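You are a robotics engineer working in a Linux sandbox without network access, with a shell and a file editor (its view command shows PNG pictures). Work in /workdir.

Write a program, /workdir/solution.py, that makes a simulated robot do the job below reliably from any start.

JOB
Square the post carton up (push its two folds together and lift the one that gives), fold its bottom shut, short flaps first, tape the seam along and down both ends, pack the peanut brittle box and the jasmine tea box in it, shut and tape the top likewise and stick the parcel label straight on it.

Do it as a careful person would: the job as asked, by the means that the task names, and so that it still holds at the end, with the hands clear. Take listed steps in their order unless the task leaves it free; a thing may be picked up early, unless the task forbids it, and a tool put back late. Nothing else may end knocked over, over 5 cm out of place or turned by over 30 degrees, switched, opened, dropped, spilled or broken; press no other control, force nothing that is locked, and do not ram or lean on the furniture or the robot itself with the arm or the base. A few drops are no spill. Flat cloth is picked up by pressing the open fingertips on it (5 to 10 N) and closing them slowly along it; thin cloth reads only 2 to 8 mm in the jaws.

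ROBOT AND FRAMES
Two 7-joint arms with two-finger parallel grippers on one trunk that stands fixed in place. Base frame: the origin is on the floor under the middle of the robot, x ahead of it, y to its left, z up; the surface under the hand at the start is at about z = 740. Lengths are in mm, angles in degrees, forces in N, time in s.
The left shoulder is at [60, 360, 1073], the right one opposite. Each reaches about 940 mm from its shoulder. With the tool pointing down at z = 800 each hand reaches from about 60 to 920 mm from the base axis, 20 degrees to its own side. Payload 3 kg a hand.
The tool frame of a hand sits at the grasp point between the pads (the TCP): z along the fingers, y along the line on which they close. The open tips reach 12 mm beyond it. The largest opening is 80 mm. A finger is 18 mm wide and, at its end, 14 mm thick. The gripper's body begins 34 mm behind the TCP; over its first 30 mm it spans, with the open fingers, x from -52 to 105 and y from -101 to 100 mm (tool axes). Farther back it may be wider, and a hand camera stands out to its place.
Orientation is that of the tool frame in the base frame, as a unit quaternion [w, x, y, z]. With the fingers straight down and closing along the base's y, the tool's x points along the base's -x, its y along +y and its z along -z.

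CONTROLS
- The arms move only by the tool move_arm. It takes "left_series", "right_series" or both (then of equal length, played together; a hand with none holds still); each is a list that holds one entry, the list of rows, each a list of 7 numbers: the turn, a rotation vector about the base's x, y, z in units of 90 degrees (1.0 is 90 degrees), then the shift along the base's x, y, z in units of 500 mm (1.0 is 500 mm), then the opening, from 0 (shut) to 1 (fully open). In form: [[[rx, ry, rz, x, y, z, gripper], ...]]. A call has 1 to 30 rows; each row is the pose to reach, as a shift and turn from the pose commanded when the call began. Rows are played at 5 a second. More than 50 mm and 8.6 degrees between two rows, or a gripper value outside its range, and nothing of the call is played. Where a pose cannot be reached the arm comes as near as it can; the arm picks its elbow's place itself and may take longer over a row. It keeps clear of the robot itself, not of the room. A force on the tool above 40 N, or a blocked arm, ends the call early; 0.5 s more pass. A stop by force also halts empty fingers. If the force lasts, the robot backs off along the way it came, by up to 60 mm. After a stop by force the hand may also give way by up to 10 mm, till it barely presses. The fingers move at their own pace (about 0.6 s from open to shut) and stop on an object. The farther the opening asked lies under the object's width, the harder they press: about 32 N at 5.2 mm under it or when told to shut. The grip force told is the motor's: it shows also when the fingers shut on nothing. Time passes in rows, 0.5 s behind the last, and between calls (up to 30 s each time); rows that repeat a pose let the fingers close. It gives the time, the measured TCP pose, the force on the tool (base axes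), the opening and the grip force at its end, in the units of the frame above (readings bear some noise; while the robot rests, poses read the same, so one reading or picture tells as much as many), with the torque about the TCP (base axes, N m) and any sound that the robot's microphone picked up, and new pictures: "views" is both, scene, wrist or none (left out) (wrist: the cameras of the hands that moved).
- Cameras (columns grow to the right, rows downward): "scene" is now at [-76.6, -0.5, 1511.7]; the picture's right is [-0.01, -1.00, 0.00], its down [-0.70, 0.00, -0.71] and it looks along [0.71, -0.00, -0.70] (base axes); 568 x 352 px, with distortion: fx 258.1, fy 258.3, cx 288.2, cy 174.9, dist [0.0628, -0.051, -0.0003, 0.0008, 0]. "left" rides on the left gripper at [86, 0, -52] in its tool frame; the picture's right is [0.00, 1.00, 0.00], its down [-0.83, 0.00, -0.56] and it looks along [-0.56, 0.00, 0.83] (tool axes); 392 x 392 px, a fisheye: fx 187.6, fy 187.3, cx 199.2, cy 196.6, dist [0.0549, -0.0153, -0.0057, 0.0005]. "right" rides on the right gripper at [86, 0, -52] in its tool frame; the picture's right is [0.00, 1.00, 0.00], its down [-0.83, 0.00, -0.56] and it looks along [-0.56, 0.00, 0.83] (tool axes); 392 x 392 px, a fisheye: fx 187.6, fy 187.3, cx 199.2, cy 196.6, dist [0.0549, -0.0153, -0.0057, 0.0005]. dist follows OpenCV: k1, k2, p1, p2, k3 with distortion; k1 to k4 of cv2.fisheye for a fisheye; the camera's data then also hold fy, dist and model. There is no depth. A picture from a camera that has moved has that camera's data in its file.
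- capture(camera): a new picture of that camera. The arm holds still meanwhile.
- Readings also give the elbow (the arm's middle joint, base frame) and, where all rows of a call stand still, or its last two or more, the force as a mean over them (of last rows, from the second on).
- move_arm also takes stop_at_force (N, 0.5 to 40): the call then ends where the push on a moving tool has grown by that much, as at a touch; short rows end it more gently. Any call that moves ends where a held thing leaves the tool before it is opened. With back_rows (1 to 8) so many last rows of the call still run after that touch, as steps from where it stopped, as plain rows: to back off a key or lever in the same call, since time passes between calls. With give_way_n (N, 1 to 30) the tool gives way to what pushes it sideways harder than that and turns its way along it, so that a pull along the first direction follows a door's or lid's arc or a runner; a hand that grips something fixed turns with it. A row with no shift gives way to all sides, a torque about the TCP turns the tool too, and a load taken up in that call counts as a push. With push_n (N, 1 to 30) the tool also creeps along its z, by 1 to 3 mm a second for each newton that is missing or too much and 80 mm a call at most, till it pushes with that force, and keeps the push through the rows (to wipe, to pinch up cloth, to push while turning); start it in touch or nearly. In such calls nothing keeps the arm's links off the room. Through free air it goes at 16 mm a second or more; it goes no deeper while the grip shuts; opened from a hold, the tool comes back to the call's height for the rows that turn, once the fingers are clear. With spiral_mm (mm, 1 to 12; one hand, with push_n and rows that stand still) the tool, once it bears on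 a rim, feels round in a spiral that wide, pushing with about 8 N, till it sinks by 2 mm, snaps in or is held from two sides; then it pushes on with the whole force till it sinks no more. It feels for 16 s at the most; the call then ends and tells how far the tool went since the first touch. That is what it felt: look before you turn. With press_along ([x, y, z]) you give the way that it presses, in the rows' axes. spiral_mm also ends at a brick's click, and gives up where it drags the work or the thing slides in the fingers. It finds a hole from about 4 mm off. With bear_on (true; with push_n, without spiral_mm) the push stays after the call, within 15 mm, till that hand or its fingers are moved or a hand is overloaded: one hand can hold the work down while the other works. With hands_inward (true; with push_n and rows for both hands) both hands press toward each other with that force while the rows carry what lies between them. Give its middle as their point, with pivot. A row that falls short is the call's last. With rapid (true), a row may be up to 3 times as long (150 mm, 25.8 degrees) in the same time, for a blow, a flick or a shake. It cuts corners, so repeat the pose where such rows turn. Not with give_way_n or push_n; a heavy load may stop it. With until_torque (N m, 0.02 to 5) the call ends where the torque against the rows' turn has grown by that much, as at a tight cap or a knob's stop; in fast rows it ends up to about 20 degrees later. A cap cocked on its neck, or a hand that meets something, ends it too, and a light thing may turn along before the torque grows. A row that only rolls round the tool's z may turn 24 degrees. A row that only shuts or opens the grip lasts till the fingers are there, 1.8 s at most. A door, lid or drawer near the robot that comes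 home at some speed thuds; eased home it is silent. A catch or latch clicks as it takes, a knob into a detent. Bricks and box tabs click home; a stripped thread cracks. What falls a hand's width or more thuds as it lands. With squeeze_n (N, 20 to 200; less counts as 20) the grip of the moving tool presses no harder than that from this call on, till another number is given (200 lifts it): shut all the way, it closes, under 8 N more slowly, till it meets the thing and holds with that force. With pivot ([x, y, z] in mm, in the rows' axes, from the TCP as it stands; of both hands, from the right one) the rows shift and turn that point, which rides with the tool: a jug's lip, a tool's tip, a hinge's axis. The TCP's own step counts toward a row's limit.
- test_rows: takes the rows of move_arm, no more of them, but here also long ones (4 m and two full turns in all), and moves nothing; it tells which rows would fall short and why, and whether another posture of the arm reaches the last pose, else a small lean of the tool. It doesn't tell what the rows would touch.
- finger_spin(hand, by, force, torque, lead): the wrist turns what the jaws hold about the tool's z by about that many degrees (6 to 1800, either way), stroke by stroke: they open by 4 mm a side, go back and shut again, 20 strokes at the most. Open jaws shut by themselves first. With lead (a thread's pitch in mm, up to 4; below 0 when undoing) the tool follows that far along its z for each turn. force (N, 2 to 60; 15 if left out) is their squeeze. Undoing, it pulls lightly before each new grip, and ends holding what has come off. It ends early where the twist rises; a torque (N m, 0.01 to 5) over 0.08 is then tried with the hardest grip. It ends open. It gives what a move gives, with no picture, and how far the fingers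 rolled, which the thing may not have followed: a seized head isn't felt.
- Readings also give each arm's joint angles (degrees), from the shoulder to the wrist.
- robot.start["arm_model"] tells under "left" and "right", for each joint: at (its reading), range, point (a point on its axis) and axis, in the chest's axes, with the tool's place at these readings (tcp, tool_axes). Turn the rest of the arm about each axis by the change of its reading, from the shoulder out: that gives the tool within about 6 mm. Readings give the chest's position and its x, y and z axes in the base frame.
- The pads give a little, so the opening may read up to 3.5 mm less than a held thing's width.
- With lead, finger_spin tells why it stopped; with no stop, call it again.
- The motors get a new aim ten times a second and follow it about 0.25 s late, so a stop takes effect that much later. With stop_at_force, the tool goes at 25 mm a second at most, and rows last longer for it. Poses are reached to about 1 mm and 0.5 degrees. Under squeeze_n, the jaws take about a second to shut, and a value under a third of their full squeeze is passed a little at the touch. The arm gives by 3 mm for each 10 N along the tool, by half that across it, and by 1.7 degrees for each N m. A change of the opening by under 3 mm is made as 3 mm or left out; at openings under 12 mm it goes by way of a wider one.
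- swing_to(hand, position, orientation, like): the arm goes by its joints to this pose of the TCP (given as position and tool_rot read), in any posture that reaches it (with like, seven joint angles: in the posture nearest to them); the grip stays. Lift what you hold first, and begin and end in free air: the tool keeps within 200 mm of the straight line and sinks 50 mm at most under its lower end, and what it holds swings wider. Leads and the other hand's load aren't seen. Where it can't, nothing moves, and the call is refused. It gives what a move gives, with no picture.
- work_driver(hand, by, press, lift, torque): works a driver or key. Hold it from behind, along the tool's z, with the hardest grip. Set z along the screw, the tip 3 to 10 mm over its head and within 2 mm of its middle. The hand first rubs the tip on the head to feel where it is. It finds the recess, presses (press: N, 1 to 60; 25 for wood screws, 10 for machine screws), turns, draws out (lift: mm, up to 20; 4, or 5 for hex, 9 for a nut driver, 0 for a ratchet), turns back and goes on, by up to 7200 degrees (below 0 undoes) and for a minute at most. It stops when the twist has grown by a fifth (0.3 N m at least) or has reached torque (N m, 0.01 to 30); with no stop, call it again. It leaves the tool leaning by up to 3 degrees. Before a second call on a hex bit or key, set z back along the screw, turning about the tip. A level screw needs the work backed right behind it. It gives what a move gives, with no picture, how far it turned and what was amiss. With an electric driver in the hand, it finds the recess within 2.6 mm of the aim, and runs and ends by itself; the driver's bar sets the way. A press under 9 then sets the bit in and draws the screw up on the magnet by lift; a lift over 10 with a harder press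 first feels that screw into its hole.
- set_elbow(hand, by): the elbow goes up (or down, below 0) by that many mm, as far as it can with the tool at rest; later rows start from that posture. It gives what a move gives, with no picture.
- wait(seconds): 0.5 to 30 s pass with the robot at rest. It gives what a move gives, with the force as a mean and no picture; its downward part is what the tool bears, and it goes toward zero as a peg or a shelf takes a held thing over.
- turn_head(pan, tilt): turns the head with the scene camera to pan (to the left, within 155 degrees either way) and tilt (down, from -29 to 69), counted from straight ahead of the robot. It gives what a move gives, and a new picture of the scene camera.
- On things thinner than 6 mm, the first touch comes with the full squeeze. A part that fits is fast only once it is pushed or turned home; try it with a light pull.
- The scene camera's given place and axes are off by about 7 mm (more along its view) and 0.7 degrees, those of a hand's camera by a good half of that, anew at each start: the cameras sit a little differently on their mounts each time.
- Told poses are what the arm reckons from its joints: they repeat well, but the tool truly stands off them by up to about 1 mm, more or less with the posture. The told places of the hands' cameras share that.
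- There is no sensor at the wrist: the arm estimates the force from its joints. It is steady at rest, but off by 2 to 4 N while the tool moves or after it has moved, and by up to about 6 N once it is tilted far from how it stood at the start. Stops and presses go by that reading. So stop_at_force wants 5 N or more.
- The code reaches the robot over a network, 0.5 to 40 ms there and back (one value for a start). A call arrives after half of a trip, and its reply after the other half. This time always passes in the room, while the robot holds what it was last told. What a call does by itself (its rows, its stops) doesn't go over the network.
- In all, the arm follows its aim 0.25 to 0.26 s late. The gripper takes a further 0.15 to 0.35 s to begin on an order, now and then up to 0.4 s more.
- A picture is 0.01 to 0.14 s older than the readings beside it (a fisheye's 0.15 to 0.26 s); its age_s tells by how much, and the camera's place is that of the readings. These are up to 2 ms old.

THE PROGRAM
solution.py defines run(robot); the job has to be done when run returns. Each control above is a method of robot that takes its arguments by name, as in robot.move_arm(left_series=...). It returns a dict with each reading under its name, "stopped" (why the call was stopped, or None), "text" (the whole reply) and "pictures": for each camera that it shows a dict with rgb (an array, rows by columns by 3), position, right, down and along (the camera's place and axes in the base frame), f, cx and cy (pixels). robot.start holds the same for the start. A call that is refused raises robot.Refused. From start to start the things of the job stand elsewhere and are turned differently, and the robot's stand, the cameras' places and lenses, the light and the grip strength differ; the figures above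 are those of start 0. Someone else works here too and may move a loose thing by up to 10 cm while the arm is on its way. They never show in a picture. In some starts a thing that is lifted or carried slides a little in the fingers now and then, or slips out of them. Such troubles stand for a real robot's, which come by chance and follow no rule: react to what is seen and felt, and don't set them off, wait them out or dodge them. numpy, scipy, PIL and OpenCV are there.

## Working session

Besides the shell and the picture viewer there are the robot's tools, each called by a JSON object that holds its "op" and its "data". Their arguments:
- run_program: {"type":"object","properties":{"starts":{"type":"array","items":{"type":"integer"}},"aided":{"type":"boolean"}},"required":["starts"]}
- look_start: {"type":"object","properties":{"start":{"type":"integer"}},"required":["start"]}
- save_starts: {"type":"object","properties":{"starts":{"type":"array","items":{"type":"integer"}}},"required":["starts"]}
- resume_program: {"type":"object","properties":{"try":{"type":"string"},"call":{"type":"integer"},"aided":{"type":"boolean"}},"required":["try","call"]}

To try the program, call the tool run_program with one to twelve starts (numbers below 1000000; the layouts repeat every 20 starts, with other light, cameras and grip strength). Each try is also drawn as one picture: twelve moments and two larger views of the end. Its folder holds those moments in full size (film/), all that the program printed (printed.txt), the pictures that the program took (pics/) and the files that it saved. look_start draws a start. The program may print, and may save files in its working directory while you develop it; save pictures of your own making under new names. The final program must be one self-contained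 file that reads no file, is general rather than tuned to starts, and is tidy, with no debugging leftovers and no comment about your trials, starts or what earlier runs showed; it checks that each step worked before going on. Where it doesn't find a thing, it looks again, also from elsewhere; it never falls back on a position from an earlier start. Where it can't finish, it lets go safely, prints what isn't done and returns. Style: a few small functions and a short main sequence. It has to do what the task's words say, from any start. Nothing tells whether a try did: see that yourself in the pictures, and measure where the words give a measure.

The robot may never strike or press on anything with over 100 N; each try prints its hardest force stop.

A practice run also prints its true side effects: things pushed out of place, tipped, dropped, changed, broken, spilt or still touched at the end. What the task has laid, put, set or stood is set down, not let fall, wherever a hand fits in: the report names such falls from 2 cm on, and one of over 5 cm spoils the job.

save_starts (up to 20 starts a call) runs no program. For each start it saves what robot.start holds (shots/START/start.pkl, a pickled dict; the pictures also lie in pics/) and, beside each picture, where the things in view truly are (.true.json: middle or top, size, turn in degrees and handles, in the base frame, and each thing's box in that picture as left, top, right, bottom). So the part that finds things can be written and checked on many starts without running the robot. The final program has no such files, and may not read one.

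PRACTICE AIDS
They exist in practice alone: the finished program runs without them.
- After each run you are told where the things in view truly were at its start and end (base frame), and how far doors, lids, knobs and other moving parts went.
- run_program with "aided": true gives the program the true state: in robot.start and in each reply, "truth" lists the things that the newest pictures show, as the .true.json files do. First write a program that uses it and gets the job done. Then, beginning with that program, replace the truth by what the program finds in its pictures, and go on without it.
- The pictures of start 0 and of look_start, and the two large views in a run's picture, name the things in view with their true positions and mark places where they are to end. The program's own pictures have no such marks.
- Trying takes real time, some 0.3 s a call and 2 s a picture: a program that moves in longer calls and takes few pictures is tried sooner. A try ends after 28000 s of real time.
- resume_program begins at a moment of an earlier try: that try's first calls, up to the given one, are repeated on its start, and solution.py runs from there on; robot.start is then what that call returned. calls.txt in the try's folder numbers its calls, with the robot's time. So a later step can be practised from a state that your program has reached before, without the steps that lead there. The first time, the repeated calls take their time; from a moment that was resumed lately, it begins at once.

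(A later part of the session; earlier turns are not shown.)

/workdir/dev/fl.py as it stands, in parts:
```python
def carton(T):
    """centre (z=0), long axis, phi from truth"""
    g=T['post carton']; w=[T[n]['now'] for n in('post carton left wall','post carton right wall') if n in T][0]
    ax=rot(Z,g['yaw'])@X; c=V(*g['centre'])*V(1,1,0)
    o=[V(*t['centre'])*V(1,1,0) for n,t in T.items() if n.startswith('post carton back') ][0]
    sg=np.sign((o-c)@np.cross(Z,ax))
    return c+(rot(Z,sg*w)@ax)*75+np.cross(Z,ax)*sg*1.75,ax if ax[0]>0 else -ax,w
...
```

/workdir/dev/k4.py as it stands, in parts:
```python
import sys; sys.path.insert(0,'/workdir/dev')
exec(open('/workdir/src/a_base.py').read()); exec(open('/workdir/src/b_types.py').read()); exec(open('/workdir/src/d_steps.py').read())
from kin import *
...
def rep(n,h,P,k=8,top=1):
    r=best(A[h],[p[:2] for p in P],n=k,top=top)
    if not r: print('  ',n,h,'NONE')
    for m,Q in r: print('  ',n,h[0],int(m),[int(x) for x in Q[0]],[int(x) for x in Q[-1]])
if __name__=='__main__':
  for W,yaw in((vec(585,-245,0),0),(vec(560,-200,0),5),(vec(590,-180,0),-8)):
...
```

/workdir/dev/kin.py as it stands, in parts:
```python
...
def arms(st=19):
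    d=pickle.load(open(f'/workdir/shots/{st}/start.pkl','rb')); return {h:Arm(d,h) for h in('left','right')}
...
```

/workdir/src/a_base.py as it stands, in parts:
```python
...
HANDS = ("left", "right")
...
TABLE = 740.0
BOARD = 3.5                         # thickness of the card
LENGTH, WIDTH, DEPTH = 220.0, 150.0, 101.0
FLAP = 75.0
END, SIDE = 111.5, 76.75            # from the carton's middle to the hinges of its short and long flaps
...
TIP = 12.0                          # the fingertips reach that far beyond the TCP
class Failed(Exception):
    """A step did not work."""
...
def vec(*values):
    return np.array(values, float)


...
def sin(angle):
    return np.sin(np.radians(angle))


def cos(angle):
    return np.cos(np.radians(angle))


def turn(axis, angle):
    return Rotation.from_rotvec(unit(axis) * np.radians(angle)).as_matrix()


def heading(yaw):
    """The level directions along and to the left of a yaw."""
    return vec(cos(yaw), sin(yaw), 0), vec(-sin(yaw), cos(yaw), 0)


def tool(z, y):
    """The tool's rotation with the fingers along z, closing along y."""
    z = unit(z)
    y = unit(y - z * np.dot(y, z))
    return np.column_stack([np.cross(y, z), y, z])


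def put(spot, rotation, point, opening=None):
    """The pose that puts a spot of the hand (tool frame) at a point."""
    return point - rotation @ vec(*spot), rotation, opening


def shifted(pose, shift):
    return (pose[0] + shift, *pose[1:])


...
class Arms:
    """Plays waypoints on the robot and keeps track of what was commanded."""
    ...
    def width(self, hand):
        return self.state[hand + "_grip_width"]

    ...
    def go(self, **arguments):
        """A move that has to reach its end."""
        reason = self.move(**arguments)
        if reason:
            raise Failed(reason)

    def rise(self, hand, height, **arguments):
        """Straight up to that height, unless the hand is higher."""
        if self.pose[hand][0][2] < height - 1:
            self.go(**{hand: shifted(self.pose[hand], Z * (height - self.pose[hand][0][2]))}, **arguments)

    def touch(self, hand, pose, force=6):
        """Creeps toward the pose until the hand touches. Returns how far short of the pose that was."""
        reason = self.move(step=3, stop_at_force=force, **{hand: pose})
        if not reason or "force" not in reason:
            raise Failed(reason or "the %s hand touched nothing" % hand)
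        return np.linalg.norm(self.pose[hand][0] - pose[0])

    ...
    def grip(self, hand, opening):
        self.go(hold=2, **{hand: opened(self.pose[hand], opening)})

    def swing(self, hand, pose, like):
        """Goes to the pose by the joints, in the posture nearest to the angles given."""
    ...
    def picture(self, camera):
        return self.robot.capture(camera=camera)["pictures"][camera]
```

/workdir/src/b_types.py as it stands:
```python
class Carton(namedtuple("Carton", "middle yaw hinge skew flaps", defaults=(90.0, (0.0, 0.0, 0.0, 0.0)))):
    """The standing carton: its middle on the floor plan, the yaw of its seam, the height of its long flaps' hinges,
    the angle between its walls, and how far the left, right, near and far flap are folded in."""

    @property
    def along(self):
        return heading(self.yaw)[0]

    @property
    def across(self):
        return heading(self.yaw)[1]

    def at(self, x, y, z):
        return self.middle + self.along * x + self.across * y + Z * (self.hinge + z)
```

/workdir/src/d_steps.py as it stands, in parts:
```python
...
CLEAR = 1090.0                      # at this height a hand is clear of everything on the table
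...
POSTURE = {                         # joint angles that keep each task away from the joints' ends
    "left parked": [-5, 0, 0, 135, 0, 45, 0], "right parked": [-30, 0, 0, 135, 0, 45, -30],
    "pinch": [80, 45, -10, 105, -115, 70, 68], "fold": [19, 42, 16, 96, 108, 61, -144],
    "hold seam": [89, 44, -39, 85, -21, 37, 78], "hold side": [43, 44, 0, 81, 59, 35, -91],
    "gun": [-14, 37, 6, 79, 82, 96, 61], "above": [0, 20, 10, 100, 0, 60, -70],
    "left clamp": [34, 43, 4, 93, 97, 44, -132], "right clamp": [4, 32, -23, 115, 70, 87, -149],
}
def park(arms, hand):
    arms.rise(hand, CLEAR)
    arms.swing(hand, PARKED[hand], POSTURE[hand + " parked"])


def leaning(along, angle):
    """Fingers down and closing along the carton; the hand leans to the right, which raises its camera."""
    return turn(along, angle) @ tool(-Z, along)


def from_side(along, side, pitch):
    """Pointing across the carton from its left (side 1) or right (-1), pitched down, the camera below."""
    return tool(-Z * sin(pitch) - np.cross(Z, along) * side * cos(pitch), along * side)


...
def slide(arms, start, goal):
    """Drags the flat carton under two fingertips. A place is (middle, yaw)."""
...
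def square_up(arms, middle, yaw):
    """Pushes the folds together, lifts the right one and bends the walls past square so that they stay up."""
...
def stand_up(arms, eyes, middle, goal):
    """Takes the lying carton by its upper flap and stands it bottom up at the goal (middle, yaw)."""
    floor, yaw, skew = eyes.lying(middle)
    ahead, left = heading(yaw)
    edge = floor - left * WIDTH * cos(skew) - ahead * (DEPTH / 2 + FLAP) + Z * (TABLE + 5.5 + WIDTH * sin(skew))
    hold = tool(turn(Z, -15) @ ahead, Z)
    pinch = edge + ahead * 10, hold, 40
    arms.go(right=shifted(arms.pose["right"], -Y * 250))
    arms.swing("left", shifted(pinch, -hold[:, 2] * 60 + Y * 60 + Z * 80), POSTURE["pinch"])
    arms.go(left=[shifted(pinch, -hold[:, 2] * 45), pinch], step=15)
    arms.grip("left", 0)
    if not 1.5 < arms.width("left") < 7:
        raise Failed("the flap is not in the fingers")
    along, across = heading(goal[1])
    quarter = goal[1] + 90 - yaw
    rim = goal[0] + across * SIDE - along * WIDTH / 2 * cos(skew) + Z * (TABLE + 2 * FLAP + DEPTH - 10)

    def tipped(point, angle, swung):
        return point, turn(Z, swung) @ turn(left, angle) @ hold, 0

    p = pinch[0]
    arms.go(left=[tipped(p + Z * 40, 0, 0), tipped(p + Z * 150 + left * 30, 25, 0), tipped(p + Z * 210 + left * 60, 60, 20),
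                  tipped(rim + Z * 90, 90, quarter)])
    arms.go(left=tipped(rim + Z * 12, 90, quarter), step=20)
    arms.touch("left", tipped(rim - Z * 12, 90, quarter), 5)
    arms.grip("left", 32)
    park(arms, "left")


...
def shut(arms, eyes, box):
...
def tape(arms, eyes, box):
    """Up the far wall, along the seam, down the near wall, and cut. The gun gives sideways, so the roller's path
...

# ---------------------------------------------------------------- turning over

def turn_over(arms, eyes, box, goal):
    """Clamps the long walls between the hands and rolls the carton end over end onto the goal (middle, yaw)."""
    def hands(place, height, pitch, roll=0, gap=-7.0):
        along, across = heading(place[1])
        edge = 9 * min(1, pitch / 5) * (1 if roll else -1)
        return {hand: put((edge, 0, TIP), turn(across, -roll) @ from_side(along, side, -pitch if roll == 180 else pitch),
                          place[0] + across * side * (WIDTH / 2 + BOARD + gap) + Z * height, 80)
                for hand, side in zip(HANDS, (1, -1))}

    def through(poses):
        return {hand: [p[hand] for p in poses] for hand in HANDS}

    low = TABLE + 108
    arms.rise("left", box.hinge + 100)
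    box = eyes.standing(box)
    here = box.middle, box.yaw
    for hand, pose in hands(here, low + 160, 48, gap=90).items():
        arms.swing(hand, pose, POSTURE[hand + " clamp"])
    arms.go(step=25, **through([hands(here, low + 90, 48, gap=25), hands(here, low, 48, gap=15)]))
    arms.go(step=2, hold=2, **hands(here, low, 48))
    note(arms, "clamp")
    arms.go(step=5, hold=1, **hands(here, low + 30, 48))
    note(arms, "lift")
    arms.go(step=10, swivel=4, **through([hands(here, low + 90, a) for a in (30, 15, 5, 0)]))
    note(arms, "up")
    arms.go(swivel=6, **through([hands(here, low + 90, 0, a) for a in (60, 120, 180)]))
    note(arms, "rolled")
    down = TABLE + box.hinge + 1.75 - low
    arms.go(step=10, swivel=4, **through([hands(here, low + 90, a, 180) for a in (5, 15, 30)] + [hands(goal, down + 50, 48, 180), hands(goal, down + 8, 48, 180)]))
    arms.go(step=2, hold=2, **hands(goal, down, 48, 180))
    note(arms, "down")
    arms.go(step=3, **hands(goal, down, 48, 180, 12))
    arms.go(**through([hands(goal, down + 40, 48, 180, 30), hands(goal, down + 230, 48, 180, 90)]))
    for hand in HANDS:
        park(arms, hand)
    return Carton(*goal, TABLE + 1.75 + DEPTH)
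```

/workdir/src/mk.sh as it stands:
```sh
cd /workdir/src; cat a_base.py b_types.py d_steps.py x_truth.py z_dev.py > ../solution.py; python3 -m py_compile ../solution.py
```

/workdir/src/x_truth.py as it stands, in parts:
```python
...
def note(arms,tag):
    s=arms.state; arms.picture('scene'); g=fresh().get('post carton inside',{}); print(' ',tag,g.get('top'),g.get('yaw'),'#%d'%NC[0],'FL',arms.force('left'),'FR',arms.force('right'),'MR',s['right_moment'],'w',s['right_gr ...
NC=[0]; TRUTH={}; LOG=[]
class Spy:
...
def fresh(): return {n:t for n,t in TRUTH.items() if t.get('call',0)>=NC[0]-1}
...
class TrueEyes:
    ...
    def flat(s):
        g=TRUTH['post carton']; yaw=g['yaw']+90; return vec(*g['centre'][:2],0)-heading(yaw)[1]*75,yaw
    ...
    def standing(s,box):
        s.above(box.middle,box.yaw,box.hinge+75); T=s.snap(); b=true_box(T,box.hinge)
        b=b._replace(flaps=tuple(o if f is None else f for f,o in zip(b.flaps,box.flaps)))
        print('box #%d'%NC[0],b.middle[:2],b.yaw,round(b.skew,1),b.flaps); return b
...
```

View /workdir/runs/050_start39/film.png

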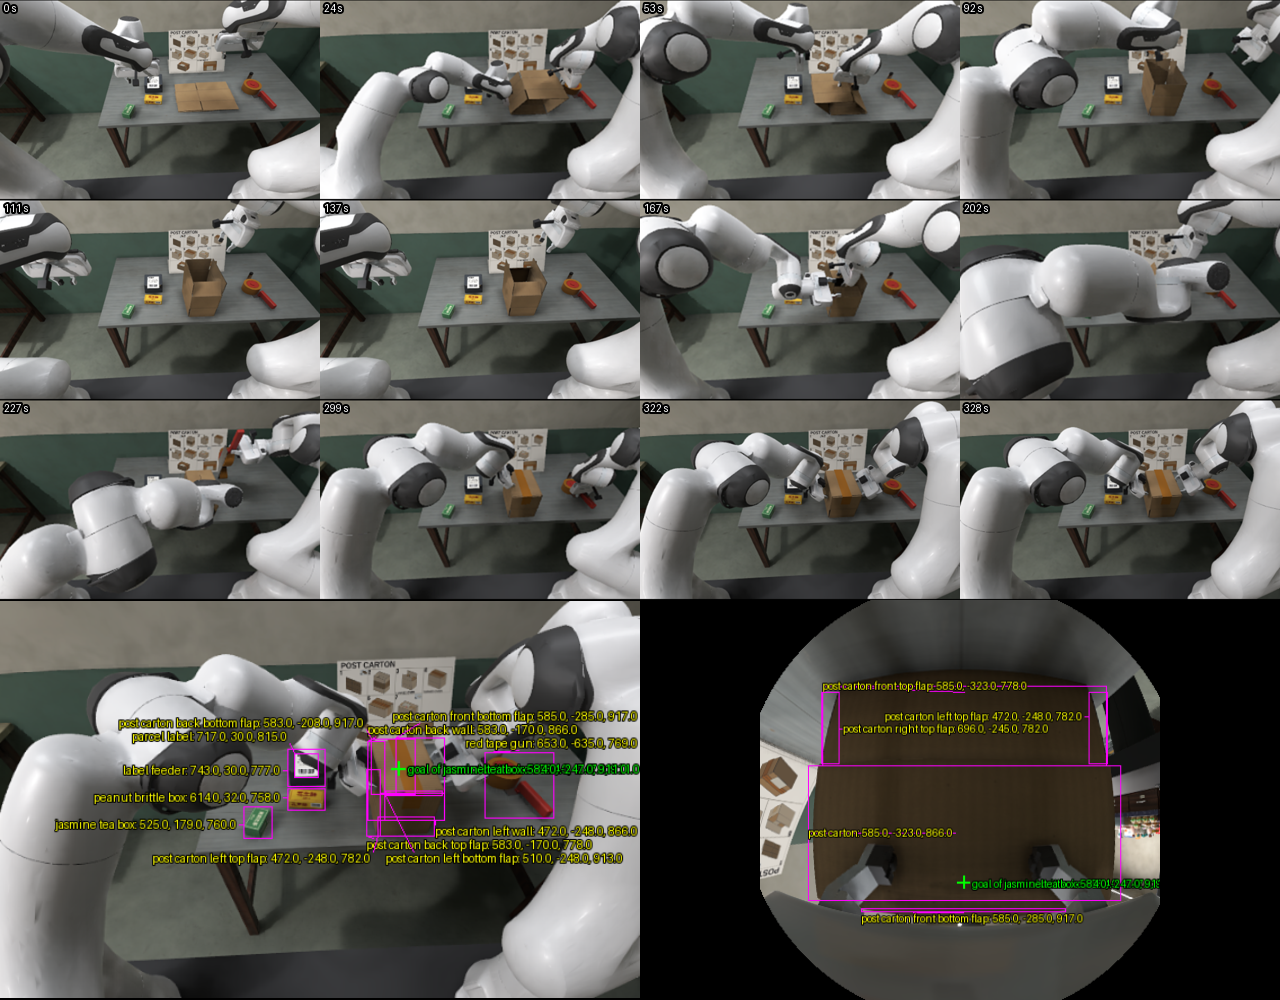

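```bash
cd /workdir/src; python3 - <<'E'
s=open('d_steps.py').read()
i=s.index('# ---------------------------------------------------------------- turning over')
s=s[:i]+'''# ---------------------------------------------------------------- turning over

def both(poses):
    """Turns a list of poses of both hands into a list for each hand."""
    return {hand: [pose[hand] for pose in poses] for hand in HANDS}


def roll_onto_end(arms, eyes, box, goal):
    """Clamps the long walls between the hands and rolls the carton onto its far end. Returns its left flap's edge."""
    def hands(point, yaw, roll=0, gap=-7.0):
        along, across = heading(yaw)
        return {hand: put((0, 0, TIP), turn(across, roll) @ from_side(along, side, 0),
                          point + across * side * (WIDTH / 2 + BOARD + gap), 60) for hand, side in zip(HANDS, (1, -1))}

    arms.rise("left", box.hinge + 100)
    box = eyes.standing(box)
    start, (along, across) = box.at(-60, 0, -25), heading(goal[1])
    end = goal[0] + along * 57 + Z * (TABLE + LENGTH / 2 + BOARD + 60)
    for hand, pose in hands(start + Z * 150, box.yaw, gap=50).items():
        arms.swing(hand, pose, POSTURE[hand + " clamp"])
    arms.go(step=25, **hands(start, box.yaw, gap=14))
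    arms.go(step=3, hold=1, **hands(start, box.yaw))
    note(arms, "clamp")

    def rolled(roll):
        point = (start + (end - start) * roll / 90) * vec(1, 1, 0) + Z * (TABLE + 173.5 * sin(roll) + 152 * cos(roll) + 18)
        return hands(point, box.yaw + (goal[1] - box.yaw) * roll / 90, roll)

    arms.go(step=12, swivel=4, **both([rolled(a) for a in range(0, 91, 10)]))
    note(arms, "rolled")
    arms.go(step=3, hold=1, **hands(end, goal[1], 90))
    arms.go(step=4, **hands(end, goal[1], 90, 14))
    note(arms, "down")
    arms.go(**both([hands(end + Z * 20, goal[1], 90, 40), hands(end + Z * 170, goal[1], 90, 70)]))
    for hand in HANDS:
        park(arms, hand)
    return end - along * 152 - Z * 60 + across * SIDE


def tip_upright(arms, edge, goal):
    """Takes the carton from its end by the left flap and stands it on its bottom."""
    along, across = heading(goal[1])
    hold = tool(along, -across)
    pinch = edge + along * 10, hold, 40
    arms.swing("left", shifted(pinch, Z * 120 - along * 50), POSTURE["pinch side"])
    arms.go(left=[shifted(pinch, -along * 40), pinch], step=15)
    arms.grip("left", 0)
    note(arms, "pinched")
    if not 1.5 < arms.width("left") < 7:
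        raise Failed("the flap is not in the fingers")
    rim = goal[0] + across * SIDE + Z * (TABLE + 1.75 + DEPTH + FLAP - 10)

    def tipped(angle, clear):
        point = (pinch[0] + (rim - pinch[0]) * angle / 90) * vec(1, 1, 0)
        return point + Z * (TABLE + 168 * sin(angle) + 113.5 * cos(angle) + clear), turn(across, angle) @ hold, 0

    arms.go(left=[tipped(a, 30) for a in range(0, 91, 15)], step=25, swivel=6)
    note(arms, "hanging")
    arms.go(left=tipped(90, 10), step=20)
    arms.touch("left", tipped(90, -12), 5)
    note(arms, "down")
    arms.grip("left", 32)
    arms.rise("left", CLEAR)
    return Carton(*goal, TABLE + 1.75 + DEPTH)
'''
s=s.replace('''"left clamp": [34, 43, 4, 93, 97, 44, -132], "right clamp": [4, 32, -23, 115, 70, 87, -149],''','''"left clamp": [16, 25, 16, 119, 113, 66, -150], "right clamp": [-8, 22, -21, 124, 70, 111, -151],
    "pinch side": [60, 45, -10, 120, -115, 70, 0],''')
open('d_steps.py','w').write(s)
E
cat > ../dev/k5.py <<'E'
exec(open('/workdir/dev/k4.py').read().split("if __name__")[0])
for W,yaw in((vec(585,-215,0),0),(vec(600,-245,0),0),(vec(570,-180,0),3)):
    ax,lt=heading(yaw); print(W)
    e=W+ax*(57-152+10)+lt*77+Z*853.5; rim=W+lt*77+Z*908
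    for sg in(1,-1):
      for skew in (0,-15):
        hold=tool(turn(Z,skew)@ax,sg*lt) if skew==0 else turn(Z,skew)@tool(ax,sg*lt)
        rep('sg%d skew%d camz %.1f'%(sg,skew,hold[2,0]),'left',[(e+Z*120-ax*50,hold),(e-ax*40,hold),(e,hold),((e+rim)/2+Z*80,turn(lt,45)@hold),(rim,turn(lt,90)@hold)],10,2)
E
python3 ../dev/k5.py
```

```text
[ 585. -215.    0.]
   sg1 skew0 camz -1.0 left NONE
   sg1 skew-15 camz -1.0 left NONE
   sg-1 skew0 camz 1.0 l 52 [77, 25, -10, 121, -106, 74, -30] [32, 41, 14, 82, -11, 57, -130]
   sg-1 skew0 camz 1.0 l 52 [69, 25, -1, 121, -108, 77, -31] [29, 42, 18, 81, -14, 57, -128]
   sg-1 skew-15 camz 1.0 l 39 [85, 22, -22, 127, -123, 64, -20] [20, 39, 25, 93, -6, 40, -136]
   sg-1 skew-15 camz 1.0 l 38 [75, 20, -11, 128, -124, 67, -22] [19, 39, 26, 93, -7, 40, -135]
[ 600. -245.    0.]
   sg1 skew0 camz -1.0 left NONE
   sg1 skew-15 camz -1.0 left NONE
   sg-1 skew0 camz 1.0 l 49 [77, 29, -11, 114, -105, 72, -32] [33, 49, 16, 69, -13, 62, -129]
   sg-1 skew0 camz 1.0 l 49 [70, 29, -3, 114, -107, 75, -33] [31, 49, 19, 69, -16, 63, -128]
   sg-1 skew-15 camz 1.0 l 42 [86, 26, -24, 121, -121, 61, -22] [23, 45, 25, 83, -8, 44, -134]
   sg-1 skew-15 camz 1.0 l 40 [78, 25, -15, 121, -123, 64, -23] [22, 45, 26, 83, -9, 44, -133]
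[ 570. -180.    0.]
   sg1 skew0 camz -1.0 left NONE
   sg1 skew-15 camz -1.0 left NONE
   sg-1 skew0 camz 1.0 l 48 [98, 25, -30, 125, -98, 70, -28] [39, 34, 3, 94, -2, 51, -133]
   sg-1 skew0 camz 1.0 l 47 [75, 22, -6, 126, -103, 79, -29] [31, 34, 12, 94, -9, 52, -129]
   sg-1 skew-15 camz 1.0 l 40 [81, 18, -16, 133, -120, 69, -22] [18, 32, 24, 104, -3, 35, -136]
   sg-1 skew-15 camz 1.0 l 39 [70, 17, -5, 133, -121, 72, -23] [16, 33, 26, 104, -5, 35, -134]
```

```bash
cd /workdir/src; sed -i 's/"pinch side": \[60, 45, -10, 120, -115, 70, 0\],/"pinch side": [75, 25, -10, 121, -106, 74, -30],\n    "left spread": [52, 33, -11, 89, 42, 43, -73], "right spread": [35, 4, -38, 127, 40, 57, -117],\n    "pack": [82, 62, -64, 68, 81, 69, 106],/' d_steps.py
cat >> d_steps.py <<'E'


# ---------------------------------------------------------------- packing

def on_long_flaps(box, angles, radius, face, pitch, lift=0, away=0):
    """Both hands on the inner (face 1) or outer (-1) faces of the long flaps, which are folded in by these angles."""
    poses = {}
    for hand, side, angle in zip(HANDS, (1, -1), angles):
        room = 17 * np.tan(np.radians(max(0, 90 - pitch + angle))) if face > 0 else 0
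        gap = face * (BOARD / 2 + room + away)
        point = box.at(0, side * (SIDE - radius * sin(angle) - gap * cos(angle)), radius * cos(angle) - gap * sin(angle) + lift)
        poses[hand] = put((9 * face, 0, TIP), from_side(box.along, side, pitch), point, 80)
    return poses


def spread_flaps(arms, eyes, box):
    """Bends the long flaps outward, so that a hand fits into the carton."""
    box = eyes.standing(box)
    start = vec(*box.flaps[:2])
    for hand, pose in on_long_flaps(box, (-30, -30), 58, 1, 62, lift=150).items():
        arms.swing(hand, pose, POSTURE[hand + " spread"])
    arms.go(step=20, **both([on_long_flaps(box, start, 58, 1, 62, lift, 8) for lift in (60, 0)]))
    note(arms, "inside")
    arms.go(step=6, hold=4, **both([on_long_flaps(box, start + (-64 - start) * t, 58, 1, 62) for t in np.linspace(0, 1, 12)]))
    note(arms, "spread")
    arms.go(step=10, **both([on_long_flaps(box, (a, a), 58, 1, 62) for a in (-55, -45, -35, -25)]))
    arms.go(**on_long_flaps(box, (-25, -25), 58, 1, 62, 120))
    park(arms, "left")
    return eyes.standing(box)


def raise_flaps(arms, eyes, box):
    """Pushes the spread flaps back upright."""
    box = eyes.standing(box)
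    start = vec(*box.flaps[:2])
    for hand, pose in on_long_flaps(box, start, 62, -1, 35, 130, 40).items():
        arms.swing(hand, pose, POSTURE[hand + " clamp"])
    arms.go(step=20, **on_long_flaps(box, start, 62, -1, 35, 0, 20))
    arms.go(step=6, hold=4, **both([on_long_flaps(box, start + (3.5 - start) * t, 62, -1, 35) for t in np.linspace(0, 1, 8)]))
    note(arms, "raised")
    arms.go(**both([on_long_flaps(box, (0, 0), 62, -1, 35, 0, 40), on_long_flaps(box, (0, 0), 62, -1, 35, 160, 80)]))
    for hand in HANDS:
        park(arms, hand)


def pack(arms, eyes, box, name, floor):
    """Sets a box into the carton at that height, the left hand leaning so that its camera clears the rim."""
    middle, yaw, size = eyes.goods(name)
    for flip in 90, -90:
        closing = heading(yaw + flip)[0]
        rotation = leaning(closing, 28)
        grasp = middle - np.cross(Z, closing) * -12 + Z * (TABLE + size[2] - 3), rotation, 80
        try:
            arms.swing("left", shifted(grasp, Z * 150), POSTURE["pack"])
            break
        except arms.robot.Refused as e:
            print(e)
    print(arms.state["left_joint angles"])
    arms.go(left=shifted(grasp, Z * 40), step=25)
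    arms.go(left=grasp, step=10)
    arms.grip("left", 0)
    note(arms, "grasped")
    arms.rise("left", 1020, step=25)
    place = box.at(0, -14, 0) * vec(1, 1, 0) + Z * (floor + size[2] - 3), leaning(-box.along, 28), 0
    arms.swing("left", shifted(place, Z * (1020 - place[0][2])), POSTURE["pack"])
    print(arms.state["left_joint angles"])
    arms.go(left=shifted(place, Z * 10), step=12)
    note(arms, "low")
    arms.touch("left", shifted(place, -Z * 10), 5)
    note(arms, "placed")
    arms.grip("left", size[1] + 14)
    arms.rise("left", 1020, step=20)
    return floor + size[2]
E
cat >> x_truth.py <<'E'
    def goods(s,name):
        s.arms.picture('scene'); g=TRUTH[name]; print(g); return vec(*g['centre'][:2],0),g['yaw'],g['size']
E
cat > z_dev.py <<'E'
def run(robot):
    arms=Arms(Spy(robot)); eyes=TrueEyes(arms)
    box=Carton(vec(584,-246.3,0),1.,917.); work=vec(585,-215,0),0.
    edge=roll_onto_end(arms,eyes,box,work); print(edge); arms.picture('scene')
    for n,t in fresh().items():
        if 'carton' in n: print(n,t.get('centre'),t.get('now'))
    box=tip_upright(arms,edge,work); park(arms,'left')
    box=spread_flaps(arms,eyes,box)
E
sh mk.sh
```

```text
(no output)
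```

{"op": "resume_program", "data": {"try": "050_start39", "call": 138, "aided": true}}

```text
start 39: the program crashed; ended at 401 s after 50 calls; force stops 0; side effects: none; picture: runs/052_start39/film.png
truly, at the start (base frame, mm): post carton middle [642.0, -225.0, 742.0], turned -90.0 degrees; peanut brittle box middle [614.0, 32.0, 758.0], turned -96.0 degrees; post carton inside top [597.0, -225.0, 818.0], turned -90.0 degrees; jasmine tea box middle [525.0, 179.0, 760.0], turned 162.0 degrees; parcel label middle [717.0, 30.0, 815.0], turned -90.0 degrees; label feeder middle [743.0, 30.0, 777.0], turned -90.0 degrees; post carton back bottom flap middle [553.0, -375.0, 751.0], turned to 0.0 degrees (shut 90.0, open 0.0); post carton back wall middle [642.0, -375.0, 751.0], turned to 178.0 degrees (shut 90.0, open 0.0); post carton back top flap middle [731.0, -375.0, 751.0], turned to 0.0 degrees (shut 90.0, open 0.0); post carton front bottom flap middle [553.0, -225.0, 742.0], turned to 0.0 degrees (shut 90.0, open 0.0); post carton left bottom flap middle [557.0, -190.0, 748.0], turned to 0.0 degrees (shut 90.0, open 0.0); post carton left wall middle [642.0, -190.0, 748.0], turned to 2.0 degrees (shut 90.0, open 0.0); post carton front top flap middle [731.0, -225.0, 742.0], turned to 0.0 degrees (shut 90.0, open 0.0); post carton left top flap middle [727.0, -190.0, 748.0], turned to 0.0 degrees (shut 90.0, open 0.0); red tape gun middle [651.0, -636.0, 769.0], turned 10.0 degrees
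truly, at the end (base frame, mm): post carton middle [586.0, -292.0, 792.0], turned -180.0 degrees; peanut brittle box middle [614.0, 32.0, 758.0], turned -96.0 degrees; post carton inside top [586.0, -216.0, 748.0], turned -180.0 degrees; jasmine tea box middle [525.0, 179.0, 760.0], turned 162.0 degrees; parcel label middle [717.0, 30.0, 815.0], turned -90.0 degrees; post carton front top flap middle [586.0, -312.0, 876.0], turned to -30.2 degrees (shut 90.0, open 0.0); post carton right top flap middle [474.0, -216.0, 877.0], turned to 0.0 degrees (shut 90.0, open 0.0); post carton left top flap middle [697.0, -215.0, 877.0], turned to 0.0 degrees (shut 90.0, open 0.0); post carton back top flap middle [585.0, -120.0, 876.0], turned to -29.7 degrees (shut 90.0, open 0.0); post carton right wall middle [474.0, -216.0, 792.0], turned to 89.8 degrees (shut 90.0, open 0.0); post carton left wall middle [697.0, -215.0, 792.0], turned to 89.8 degrees (shut 90.0, open 0.0); post carton back wall middle [585.0, -139.0, 792.0], turned to 90.2 degrees (shut 90.0, open 0.0); post carton front bottom flap middle [586.0, -254.0, 742.0], turned to 90.1 degrees (shut 90.0, open 0.0); post carton right bottom flap middle [512.0, -216.0, 746.0], turned to 89.8 degrees (shut 90.0, open 0.0); post carton left bottom flap middle [659.0, -215.0, 746.0], turned to 89.8 degrees (shut 90.0, open 0.0); post carton back bottom flap middle [585.0, -177.0, 742.0], turned to 90.1 degrees (shut 90.0, open 0.0)
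truly, parts that move: post carton back bottom flap turns from 90 (shut) to 0 (open) degrees: 0 at the start, -2.1 to 90.3 on the way, 90.1 at the end; post carton back wall turns from 90 (shut) to 0 (open) degrees: 178 at the start, 47.4 to 178 on the way, 90.2 at the end; post carton back top flap turns from 90 (shut) to 0 (open) degrees: 0 at the start, -61 to 3.4 on the way, -29.7 at the end; post carton front bottom flap turns from 90 (shut) to 0 (open) degrees: 0 at the start, -1.5 to 90.3 on the way, 90.1 at the end; post carton left bottom flap turns from 90 (shut) to 0 (open) degrees: 0 at the start, 0 to 119.1 on the way, 89.8 at the end; post carton left wall turns from 90 (shut) to 0 (open) degrees: 2 at the start, 2 to 132.6 on the way, 89.8 at the end; post carton front top flap turns from 90 (shut) to 0 (open) degrees: 0 at the start, -61.7 to 3.7 on the way, -30.2 at the end; post carton left top flap turns from 90 (shut) to 0 (open) degrees: 0 at the start, 0 to 0 on the way, 0 at the end
box #4 [ 583.8 -243.3] 1.0 89.9 (90.3, 90.2, 90.0, 90.0)
  clamp [584.0, -244.0, 911.0] 1.0 #11 FL [-1.4 14.3  6.1] FR [  0.4 -12.8   1.5] MR [0.14, 0.24, -0.2] w 60.1
  rolled [662.0, -216.0, 872.0] -154.0 #13 FL [ 1.8 12.   3.9] FR [ 1.5 -9.6  0.6] MR [-0.2, -0.07, -0.18] w 60.1
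  down [661.0, -215.0, 854.0] 90.0 #16 FL [ 2.  -2.3  1.7] FR [0.1 3.9 0.7] MR [0.08, 0.1, -0.14] w 59.8
[ 490.  -138.2  853.5]
post carton [617.0, -292.0, 853.0] None
post carton inside None None
post carton left wall [617.0, -215.0, 965.0] 89.8
post carton left top flap [532.0, -215.0, 965.0] 0.0
post carton front top flap [528.0, -291.0, 853.0] 0.8
  pinched [661.0, -215.0, 854.0] 89.0 #27 FL [1.9 2.6 0.8] FR [ 0.6 -2.4  0.1] MR [0.32, 0.03, 0.03] w 59.8
  hanging [585.0, -213.0, 775.0] -180.0 #29 FL [-1.1  0.5  0.9] FR [ 1.1 -0.6  0. ] MR [0.2, 0.11, 0.03] w 59.8
  down [585.0, -216.0, 748.0] -180.0 #32 FL [-1.7 -0.8  3.1] FR [1.5 0.4 0.7] MR [0.1, 0.18, -0.02] w 59.8
box #38 [ 585.7 -216.3] 0.0 89.8 (-0.2, 0.8, 0.0, 0.0)
  inside [585.0, -216.0, 748.0] -180.0 #43 FL [ 0.8 -1.1  2.5] FR [0.4 0.7 1.8] MR [0.05, -0.15, 0.05] w 79.8
  spread [586.0, -216.0, 748.0] -180.0 #45 FL [-0.4 -4.5  7. ] FR [0.8 3.3 5.7] MR [-0.05, 0.05, -0.06] w 79.8
Traceback (most recent call last):
  File "solution.py", line 685, in run
    box=spread_flaps(arms,eyes,box)
  File "solution.py", line 585, in spread_flaps
    return eyes.standing(box)
           ~~~~~~~~~~~~~^^^^^
  File "solution.py", line 671, in standing
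    s.above(box.middle,box.yaw,box.hinge+75); T=s.snap(); b=true_box(T,box.hinge)
    ~~~~~~~^^^^^^^^^^^^^^^^^^^^^^^^^^^^^^^^^
  File "solution.py", line 663, in above
    s.arms.go(right=(middle-lt*70+Z*(top+140),leaning(ax,20),80),hold=2)
    ~~~~~~~~~^^^^^^^^^^^^^^^^^^^^^^^^^^^^^^^^^^^^^^^^^^^^^^^^^^^^^^^^^^^
  File "solution.py", line 140, in go
    raise Failed(reason)
<run_path>.Failed: row 25 (row 25: joint 2, 7 at its end (1 is at the shoulder); short by 1.0 mm and 8.0 degrees)
```

```bash
cd /workdir/src; python3 - <<'E'
s=open('x_truth.py').read()
s=s.replace("s.arms.go(right=(middle-lt*70+Z*(top+140),leaning(ax,20),80),hold=2)","""P=(middle-lt*70+Z*(top+140),leaning(ax,20),80)
        if Rotation.from_matrix(P[1]@s.arms.pose['right'][1].T).magnitude()>.5: s.arms.swing('right',P,POSTURE['above'])
        s.arms.go(right=P,hold=2)""")
open('x_truth.py','w').write(s)
s=open('d_steps.py').read()
s=s.replace('''    park(arms, "left")
    return eyes.standing(box)


def raise''','''    box = eyes.standing(box)
    park(arms, "right")
    return box


def raise''')
s=s.replace('''    arms.go(**on_long_flaps(box, (-25, -25), 58, 1, 62, 120))
''','''    arms.go(**on_long_flaps(box, (-25, -25), 58, 1, 62, 120))
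    park(arms, "left")
''')
open('d_steps.py','w').write(s)
E
cat > z_dev.py <<'E'
def run(robot):
    arms=Arms(Spy(robot)); eyes=TrueEyes(arms)
    m,yaw=eyes.flat(); spot=vec(615,-305,0); work=vec(610,-245,0),4.
    for h in HANDS: park(arms,h)
    arms.picture('scene')
    slide(arms,(m,yaw),(spot,0.)); square_up(arms,spot,0.); stand_up(arms,eyes,spot,work)
    box=shut(arms,eyes,Carton(*work,917.)); tape(arms,eyes,box)
    work=vec(585,-215,0),0.
    edge=roll_onto_end(arms,eyes,box,work)
    box=tip_upright(arms,edge,work); park(arms,'left')
    box=spread_flaps(arms,eyes,box); print('PACK',NC[0])
    floor=TABLE+7
    for name in 'jasmine tea box','peanut brittle box':
        floor=pack(arms,eyes,box,name,floor); break
    park(arms,'left'); raise_flaps(arms,eyes,box); print('SHUT',NC[0])
    box=shut(arms,eyes,box); print('TAPE',NC[0]); tape(arms,eyes,box)
    park(arms,'left'); park(arms,'right'); note(arms,'end')
    for p in (vec(560,30,900),):
        arms.swing('left',(p,tool(X*cos(30)-Z*sin(30),-Y),80),POSTURE['pinch side']); arms.picture('left')
    arms.go(left=(vec(590,30,830),tool(X*cos(20)-Z*sin(20),-Y),80)); arms.picture('left')
E
sh mk.sh
```

```text
(no output)
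```

{"op": "run_program", "data": {"starts": [39], "aided": true}}

```text
start 39: the program crashed; ended at 92 s after 39 calls; force stops 0; side effects: pc carton back bottom is still touched; picture: runs/053_start39/film.png
truly, at the start (base frame, mm): post carton middle [642.0, -225.0, 742.0], turned -90.0 degrees; peanut brittle box middle [614.0, 32.0, 758.0], turned -96.0 degrees; post carton inside top [597.0, -225.0, 818.0], turned -90.0 degrees; jasmine tea box middle [525.0, 179.0, 760.0], turned 162.0 degrees; parcel label middle [717.0, 30.0, 815.0], turned -90.0 degrees; label feeder middle [743.0, 30.0, 777.0], turned -90.0 degrees; post carton back bottom flap middle [553.0, -375.0, 751.0], turned to 0.0 degrees (shut 90.0, open 0.0); post carton back wall middle [642.0, -375.0, 751.0], turned to 178.0 degrees (shut 90.0, open 0.0); post carton back top flap middle [731.0, -375.0, 751.0], turned to 0.0 degrees (shut 90.0, open 0.0); post carton front bottom flap middle [553.0, -225.0, 742.0], turned to 0.0 degrees (shut 90.0, open 0.0); post carton left bottom flap middle [557.0, -190.0, 748.0], turned to 0.0 degrees (shut 90.0, open 0.0); post carton left wall middle [642.0, -190.0, 748.0], turned to 2.0 degrees (shut 90.0, open 0.0); post carton front top flap middle [731.0, -225.0, 742.0], turned to 0.0 degrees (shut 90.0, open 0.0); post carton left top flap middle [727.0, -190.0, 748.0], turned to 0.0 degrees (shut 90.0, open 0.0); red tape gun middle [651.0, -636.0, 769.0], turned 10.0 degrees
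truly, at the end (base frame, mm): post carton middle [520.0, -262.0, 864.0], turned -88.0 degrees; peanut brittle box middle [614.0, 32.0, 758.0], turned -96.0 degrees; post carton inside top [522.0, -261.0, 952.0], turned -88.0 degrees; jasmine tea box middle [525.0, 179.0, 760.0], turned 162.0 degrees; parcel label middle [717.0, 30.0, 815.0], turned -90.0 degrees; post carton back bottom flap middle [525.0, -271.0, 1040.0], turned to 1.0 degrees (shut 90.0, open 0.0); post carton back wall middle [601.0, -269.0, 994.0], turned to 94.5 degrees (shut 90.0, open 0.0); post carton right bottom flap middle [492.0, -380.0, 975.0], turned to -0.0 degrees (shut 90.0, open 0.0); post carton left bottom flap middle [484.0, -156.0, 972.0], turned to 0.0 degrees (shut 90.0, open 0.0); post carton front bottom flap middle [444.0, -265.0, 910.0], turned to 0.0 degrees (shut 90.0, open 0.0); post carton right wall middle [565.0, -377.0, 930.0], turned to 85.5 degrees (shut 90.0, open 0.0); post carton left wall middle [556.0, -154.0, 928.0], turned to 85.5 degrees (shut 90.0, open 0.0); post carton back top flap middle [676.0, -266.0, 947.0], turned to 0.0 degrees (shut 90.0, open 0.0); post carton right top flap middle [637.0, -375.0, 885.0], turned to -0.0 degrees (shut 90.0, open 0.0); post carton left top flap middle [628.0, -151.0, 883.0], turned to 0.0 degrees (shut 90.0, open 0.0); post carton front top flap middle [595.0, -260.0, 817.0], turned to 0.2 degrees (shut 90.0, open 0.0)
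truly, parts that move: post carton back bottom flap turns from 90 (shut) to 0 (open) degrees: 0 at the start, 0 to 1 on the way, 1 at the end; post carton back wall turns from 90 (shut) to 0 (open) degrees: 178 at the start, 47 to 178 on the way, 94.5 at the end; post carton back top flap turns from 90 (shut) to 0 (open) degrees: 0 at the start, 0 to 0 on the way, 0 at the end; post carton front bottom flap turns from 90 (shut) to 0 (open) degrees: 0 at the start, 0 to 0 on the way, 0 at the end; post carton left bottom flap turns from 90 (shut) to 0 (open) degrees: 0 at the start, 0 to 0 on the way, 0 at the end; post carton left wall turns from 90 (shut) to 0 (open) degrees: 2 at the start, 2 to 133 on the way, 85.5 at the end; post carton front top flap turns from 90 (shut) to 0 (open) degrees: 0 at the start, 0 to 0.2 on the way, 0.2 at the end; post carton left top flap turns from 90 (shut) to 0 (open) degrees: 0 at the start, 0 to 0 on the way, 0 at the end
lying #33 [617.0, -297.0, 742.0] 0.0 86.1
Traceback (most recent call last):
  File "solution.py", line 687, in run
    slide(arms,(m,yaw),(spot,0.)); square_up(arms,spot,0.); stand_up(arms,eyes,spot,work)
                                                            ~~~~~~~~^^^^^^^^^^^^^^^^^^^^^
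  File "solution.py", line 320, in stand_up
    arms.go(left=[tipped(p + Z * 40, 0, 0), tipped(p + Z * 150 + left * 30, 25, 0), tipped(p + Z * 210 + left * 60, 60, 20),
    ~~~~~~~^^^^^^^^^^^^^^^^^^^^^^^^^^^^^^^^^^^^^^^^^^^^^^^^^^^^^^^^^^^^^^^^^^^^^^^^^^^^^^^^^^^^^^^^^^^^^^^^^^^^^^^^^^^^^^^^^
  File "solution.py", line 140, in go
    raise Failed(reason)
<run_path>.Failed: row 7 (row 7: the arm would meet the other arm; short by 13.0 mm and 8.0 degrees)
```

```bash
cd /workdir/src; sed -i 's/    arms.go(right=shifted(arms.pose\["right"\], -Y \* 250))/    park(arms, "right")/' d_steps.py; sh mk.sh
```

```text
(no output)
```

{"op": "run_program", "data": {"starts": [39], "aided": true}}

```text
start 39: the program crashed; ended at 207 s after 102 calls; force stops 0; side effects: none; picture: runs/054_start39/film.png
truly, at the start (base frame, mm): post carton middle [642.0, -225.0, 742.0], turned -90.0 degrees; peanut brittle box middle [614.0, 32.0, 758.0], turned -96.0 degrees; post carton inside top [597.0, -225.0, 818.0], turned -90.0 degrees; jasmine tea box middle [525.0, 179.0, 760.0], turned 162.0 degrees; parcel label middle [717.0, 30.0, 815.0], turned -90.0 degrees; label feeder middle [743.0, 30.0, 777.0], turned -90.0 degrees; post carton back bottom flap middle [553.0, -375.0, 751.0], turned to 0.0 degrees (shut 90.0, open 0.0); post carton back wall middle [642.0, -375.0, 751.0], turned to 178.0 degrees (shut 90.0, open 0.0); post carton back top flap middle [731.0, -375.0, 751.0], turned to 0.0 degrees (shut 90.0, open 0.0); post carton front bottom flap middle [553.0, -225.0, 742.0], turned to 0.0 degrees (shut 90.0, open 0.0); post carton left bottom flap middle [557.0, -190.0, 748.0], turned to 0.0 degrees (shut 90.0, open 0.0); post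 carton left wall middle [642.0, -190.0, 748.0], turned to 2.0 degrees (shut 90.0, open 0.0); post carton front top flap middle [731.0, -225.0, 742.0], turned to 0.0 degrees (shut 90.0, open 0.0); post carton left top flap middle [727.0, -190.0, 748.0], turned to 0.0 degrees (shut 90.0, open 0.0); red tape gun middle [651.0, -636.0, 769.0], turned 10.0 degrees
truly, at the end (base frame, mm): post carton middle [596.0, -320.0, 866.0], turned -1.0 degrees; peanut brittle box middle [614.0, 32.0, 758.0], turned -96.0 degrees; post carton inside top [597.0, -243.0, 911.0], turned -1.0 degrees; jasmine tea box middle [525.0, 179.0, 760.0], turned 162.0 degrees; parcel label middle [717.0, 30.0, 815.0], turned -90.0 degrees; post carton front bottom flap middle [596.0, -293.0, 944.0], turned to 44.9 degrees (shut 90.0, open 0.0); post carton back bottom flap middle [599.0, -189.0, 947.0], turned to 37.9 degrees (shut 90.0, open 0.0); post carton right bottom flap middle [672.0, -244.0, 916.0], turned to 86.3 degrees (shut 90.0, open 0.0); post carton left bottom flap middle [524.0, -242.0, 915.0], turned to 86.9 degrees (shut 90.0, open 0.0); post carton back wall middle [600.0, -166.0, 866.0], turned to 90.5 degrees (shut 90.0, open 0.0); post carton left wall middle [486.0, -241.0, 866.0], turned to 89.5 degrees (shut 90.0, open 0.0); post carton front top flap middle [596.0, -318.0, 778.0], turned to 1.8 degrees (shut 90.0, open 0.0); post carton left top flap middle [486.0, -241.0, 782.0], turned to 0.0 degrees (shut 90.0, open 0.0); post carton back top flap middle [600.0, -166.0, 778.0], turned to 0.6 degrees (shut 90.0, open 0.0)
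truly, parts that move: post carton back bottom flap turns from 90 (shut) to 0 (open) degrees: 0 at the start, -2.1 to 88.7 on the way, 37.9 at the end; post carton back wall turns from 90 (shut) to 0 (open) degrees: 178 at the start, 47.1 to 178 on the way, 90.5 at the end; post carton back top flap turns from 90 (shut) to 0 (open) degrees: 0 at the start, -1.2 to 2.1 on the way, 0.6 at the end; post carton front bottom flap turns from 90 (shut) to 0 (open) degrees: 0 at the start, -1.5 to 89.5 on the way, 44.9 at the end; post carton left bottom flap turns from 90 (shut) to 0 (open) degrees: 0 at the start, 0 to 121.9 on the way, 86.9 at the end; post carton left wall turns from 90 (shut) to 0 (open) degrees: 2 at the start, 2 to 132.9 on the way, 89.5 at the end; post carton front top flap turns from 90 (shut) to 0 (open) degrees: 0 at the start, 0 to 2.8 on the way, 1.8 at the end; post carton left top flap turns from 90 (shut) to 0 (open) degrees: 0 at the start, 0 to 0 on the way, 0 at the end
lying #33 [618.0, -297.0, 742.0] 0.0 86.0
box #49 [ 595.9 -247.4] 4.0 82.9 (0.1, 0.0, 0.0, -0.0)
box #57 [ 592.1 -246.3] 2.0 87.1 (0.1, -1.5, 47.8, -0.0)
box #65 [ 593.6 -245.3] 1.0 87.0 (-1.5, -1.4, 47.7, 47.5)
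box #73 [ 594.1 -245.3] 1.0 87.4 (-1.5, -1.5, 65.4, 47.5)
box #83 [ 593.1 -245.3] 1.0 87.4 (-1.4, -1.5, 65.4, 66.4)
box #95 [ 599.7 -242.4] -1.0 87.4 (43.6, -1.4, 83.8, 88.6)
Traceback (most recent call last):
  File "solution.py", line 688, in run
    box=shut(arms,eyes,Carton(*work,917.)); tape(arms,eyes,box)
  File "solution.py", line 420, in shut
    return eyes.standing(hold_seam(arms, eyes, box))
                         ~~~~~~~~~^^^^^^^^^^^^^^^^^
  File "solution.py", line 403, in hold_seam
    arms.swing("left", shifted(astride(130, 76), -box.along * 60), POSTURE["hold seam"])
    ~~~~~~~~~~^^^^^^^^^^^^^^^^^^^^^^^^^^^^^^^^^^^^^^^^^^^^^^^^^^^^^^^^^^^^^^^^^^^^^^^^^^
  File "solution.py", line 165, in swing
    self.state = self.robot.swing_to(hand=hand, position=[*map(float, pose[0])], orientation=[w, x, y, z], like=like)
                 ~~~~~~~~~~~~~~~~~~~^^^^^^^^^^^^^^^^^^^^^^^^^^^^^^^^^^^^^^^^^^^^^^^^^^^^^^^^^^^^^^^^^^^^^^^^^^^^^^^^^
  File "solution.py", line 643, in f
    NC[0]+=1; r=getattr(s.r,n)(**k)
                ~~~~~~~~~~~~~~^^^^^
Refused: it found no way there; nothing moved
```

View /workdir/runs/054_start39/film.png

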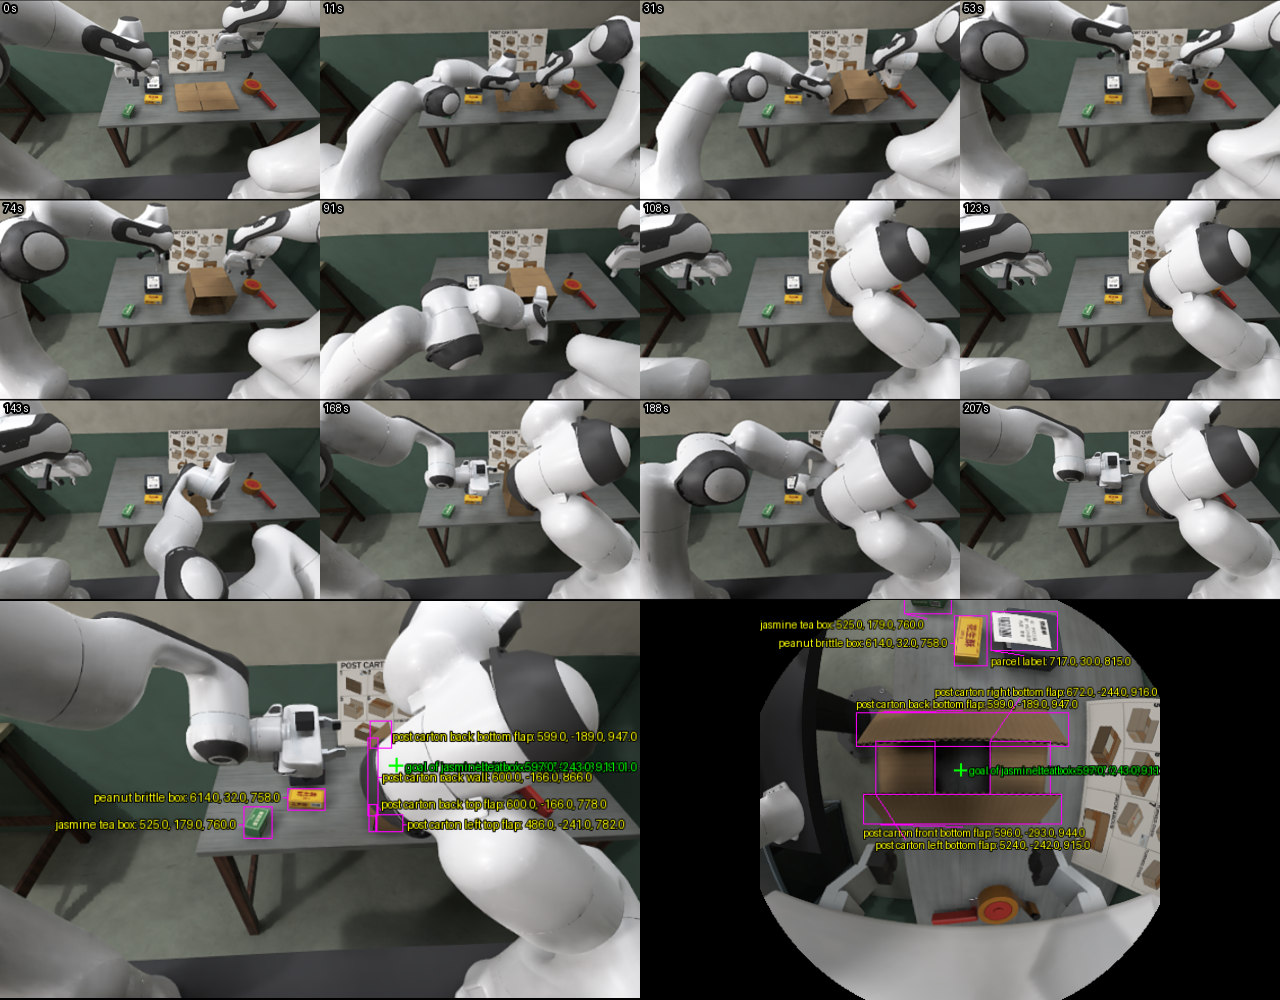

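```bash
cd /workdir; ls runs/054_start39 runs/054_start39/pics | head -30; cat runs/054_start39/pics/$(ls runs/054_start39/pics | grep json | head -1) | head -c 900
```

```text
runs/054_start39:
calls.txt
film
film.png
pics
printed.txt
solution.py

runs/054_start39/pics:
000_left.json
000_left.png
000_right.json
000_right.png
000_scene.json
000_scene.png
006_scene.json
006_scene.png
043_scene.json
043_scene.png
044_right.json
044_right.png
064_scene.json
064_scene.png
065_right.json
065_right.png
073_scene.json
073_scene.png
074_right.json
074_right.png
082_scene.json
{"position": [429.8, 91.0, 1053.1], "right": [0.0005, 1.0, 0.0006], "down": [0.8261, -0.0008, 0.5636], "along": [0.5636, 0.0002, -0.8261], "f": 187.6, "cx": 199.2, "cy": 196.6, "fy": 187.3, "dist": [0.0549, -0.0153, -0.0057, 0.0005], "model": "fisheye", "age_s": 0.245}
```

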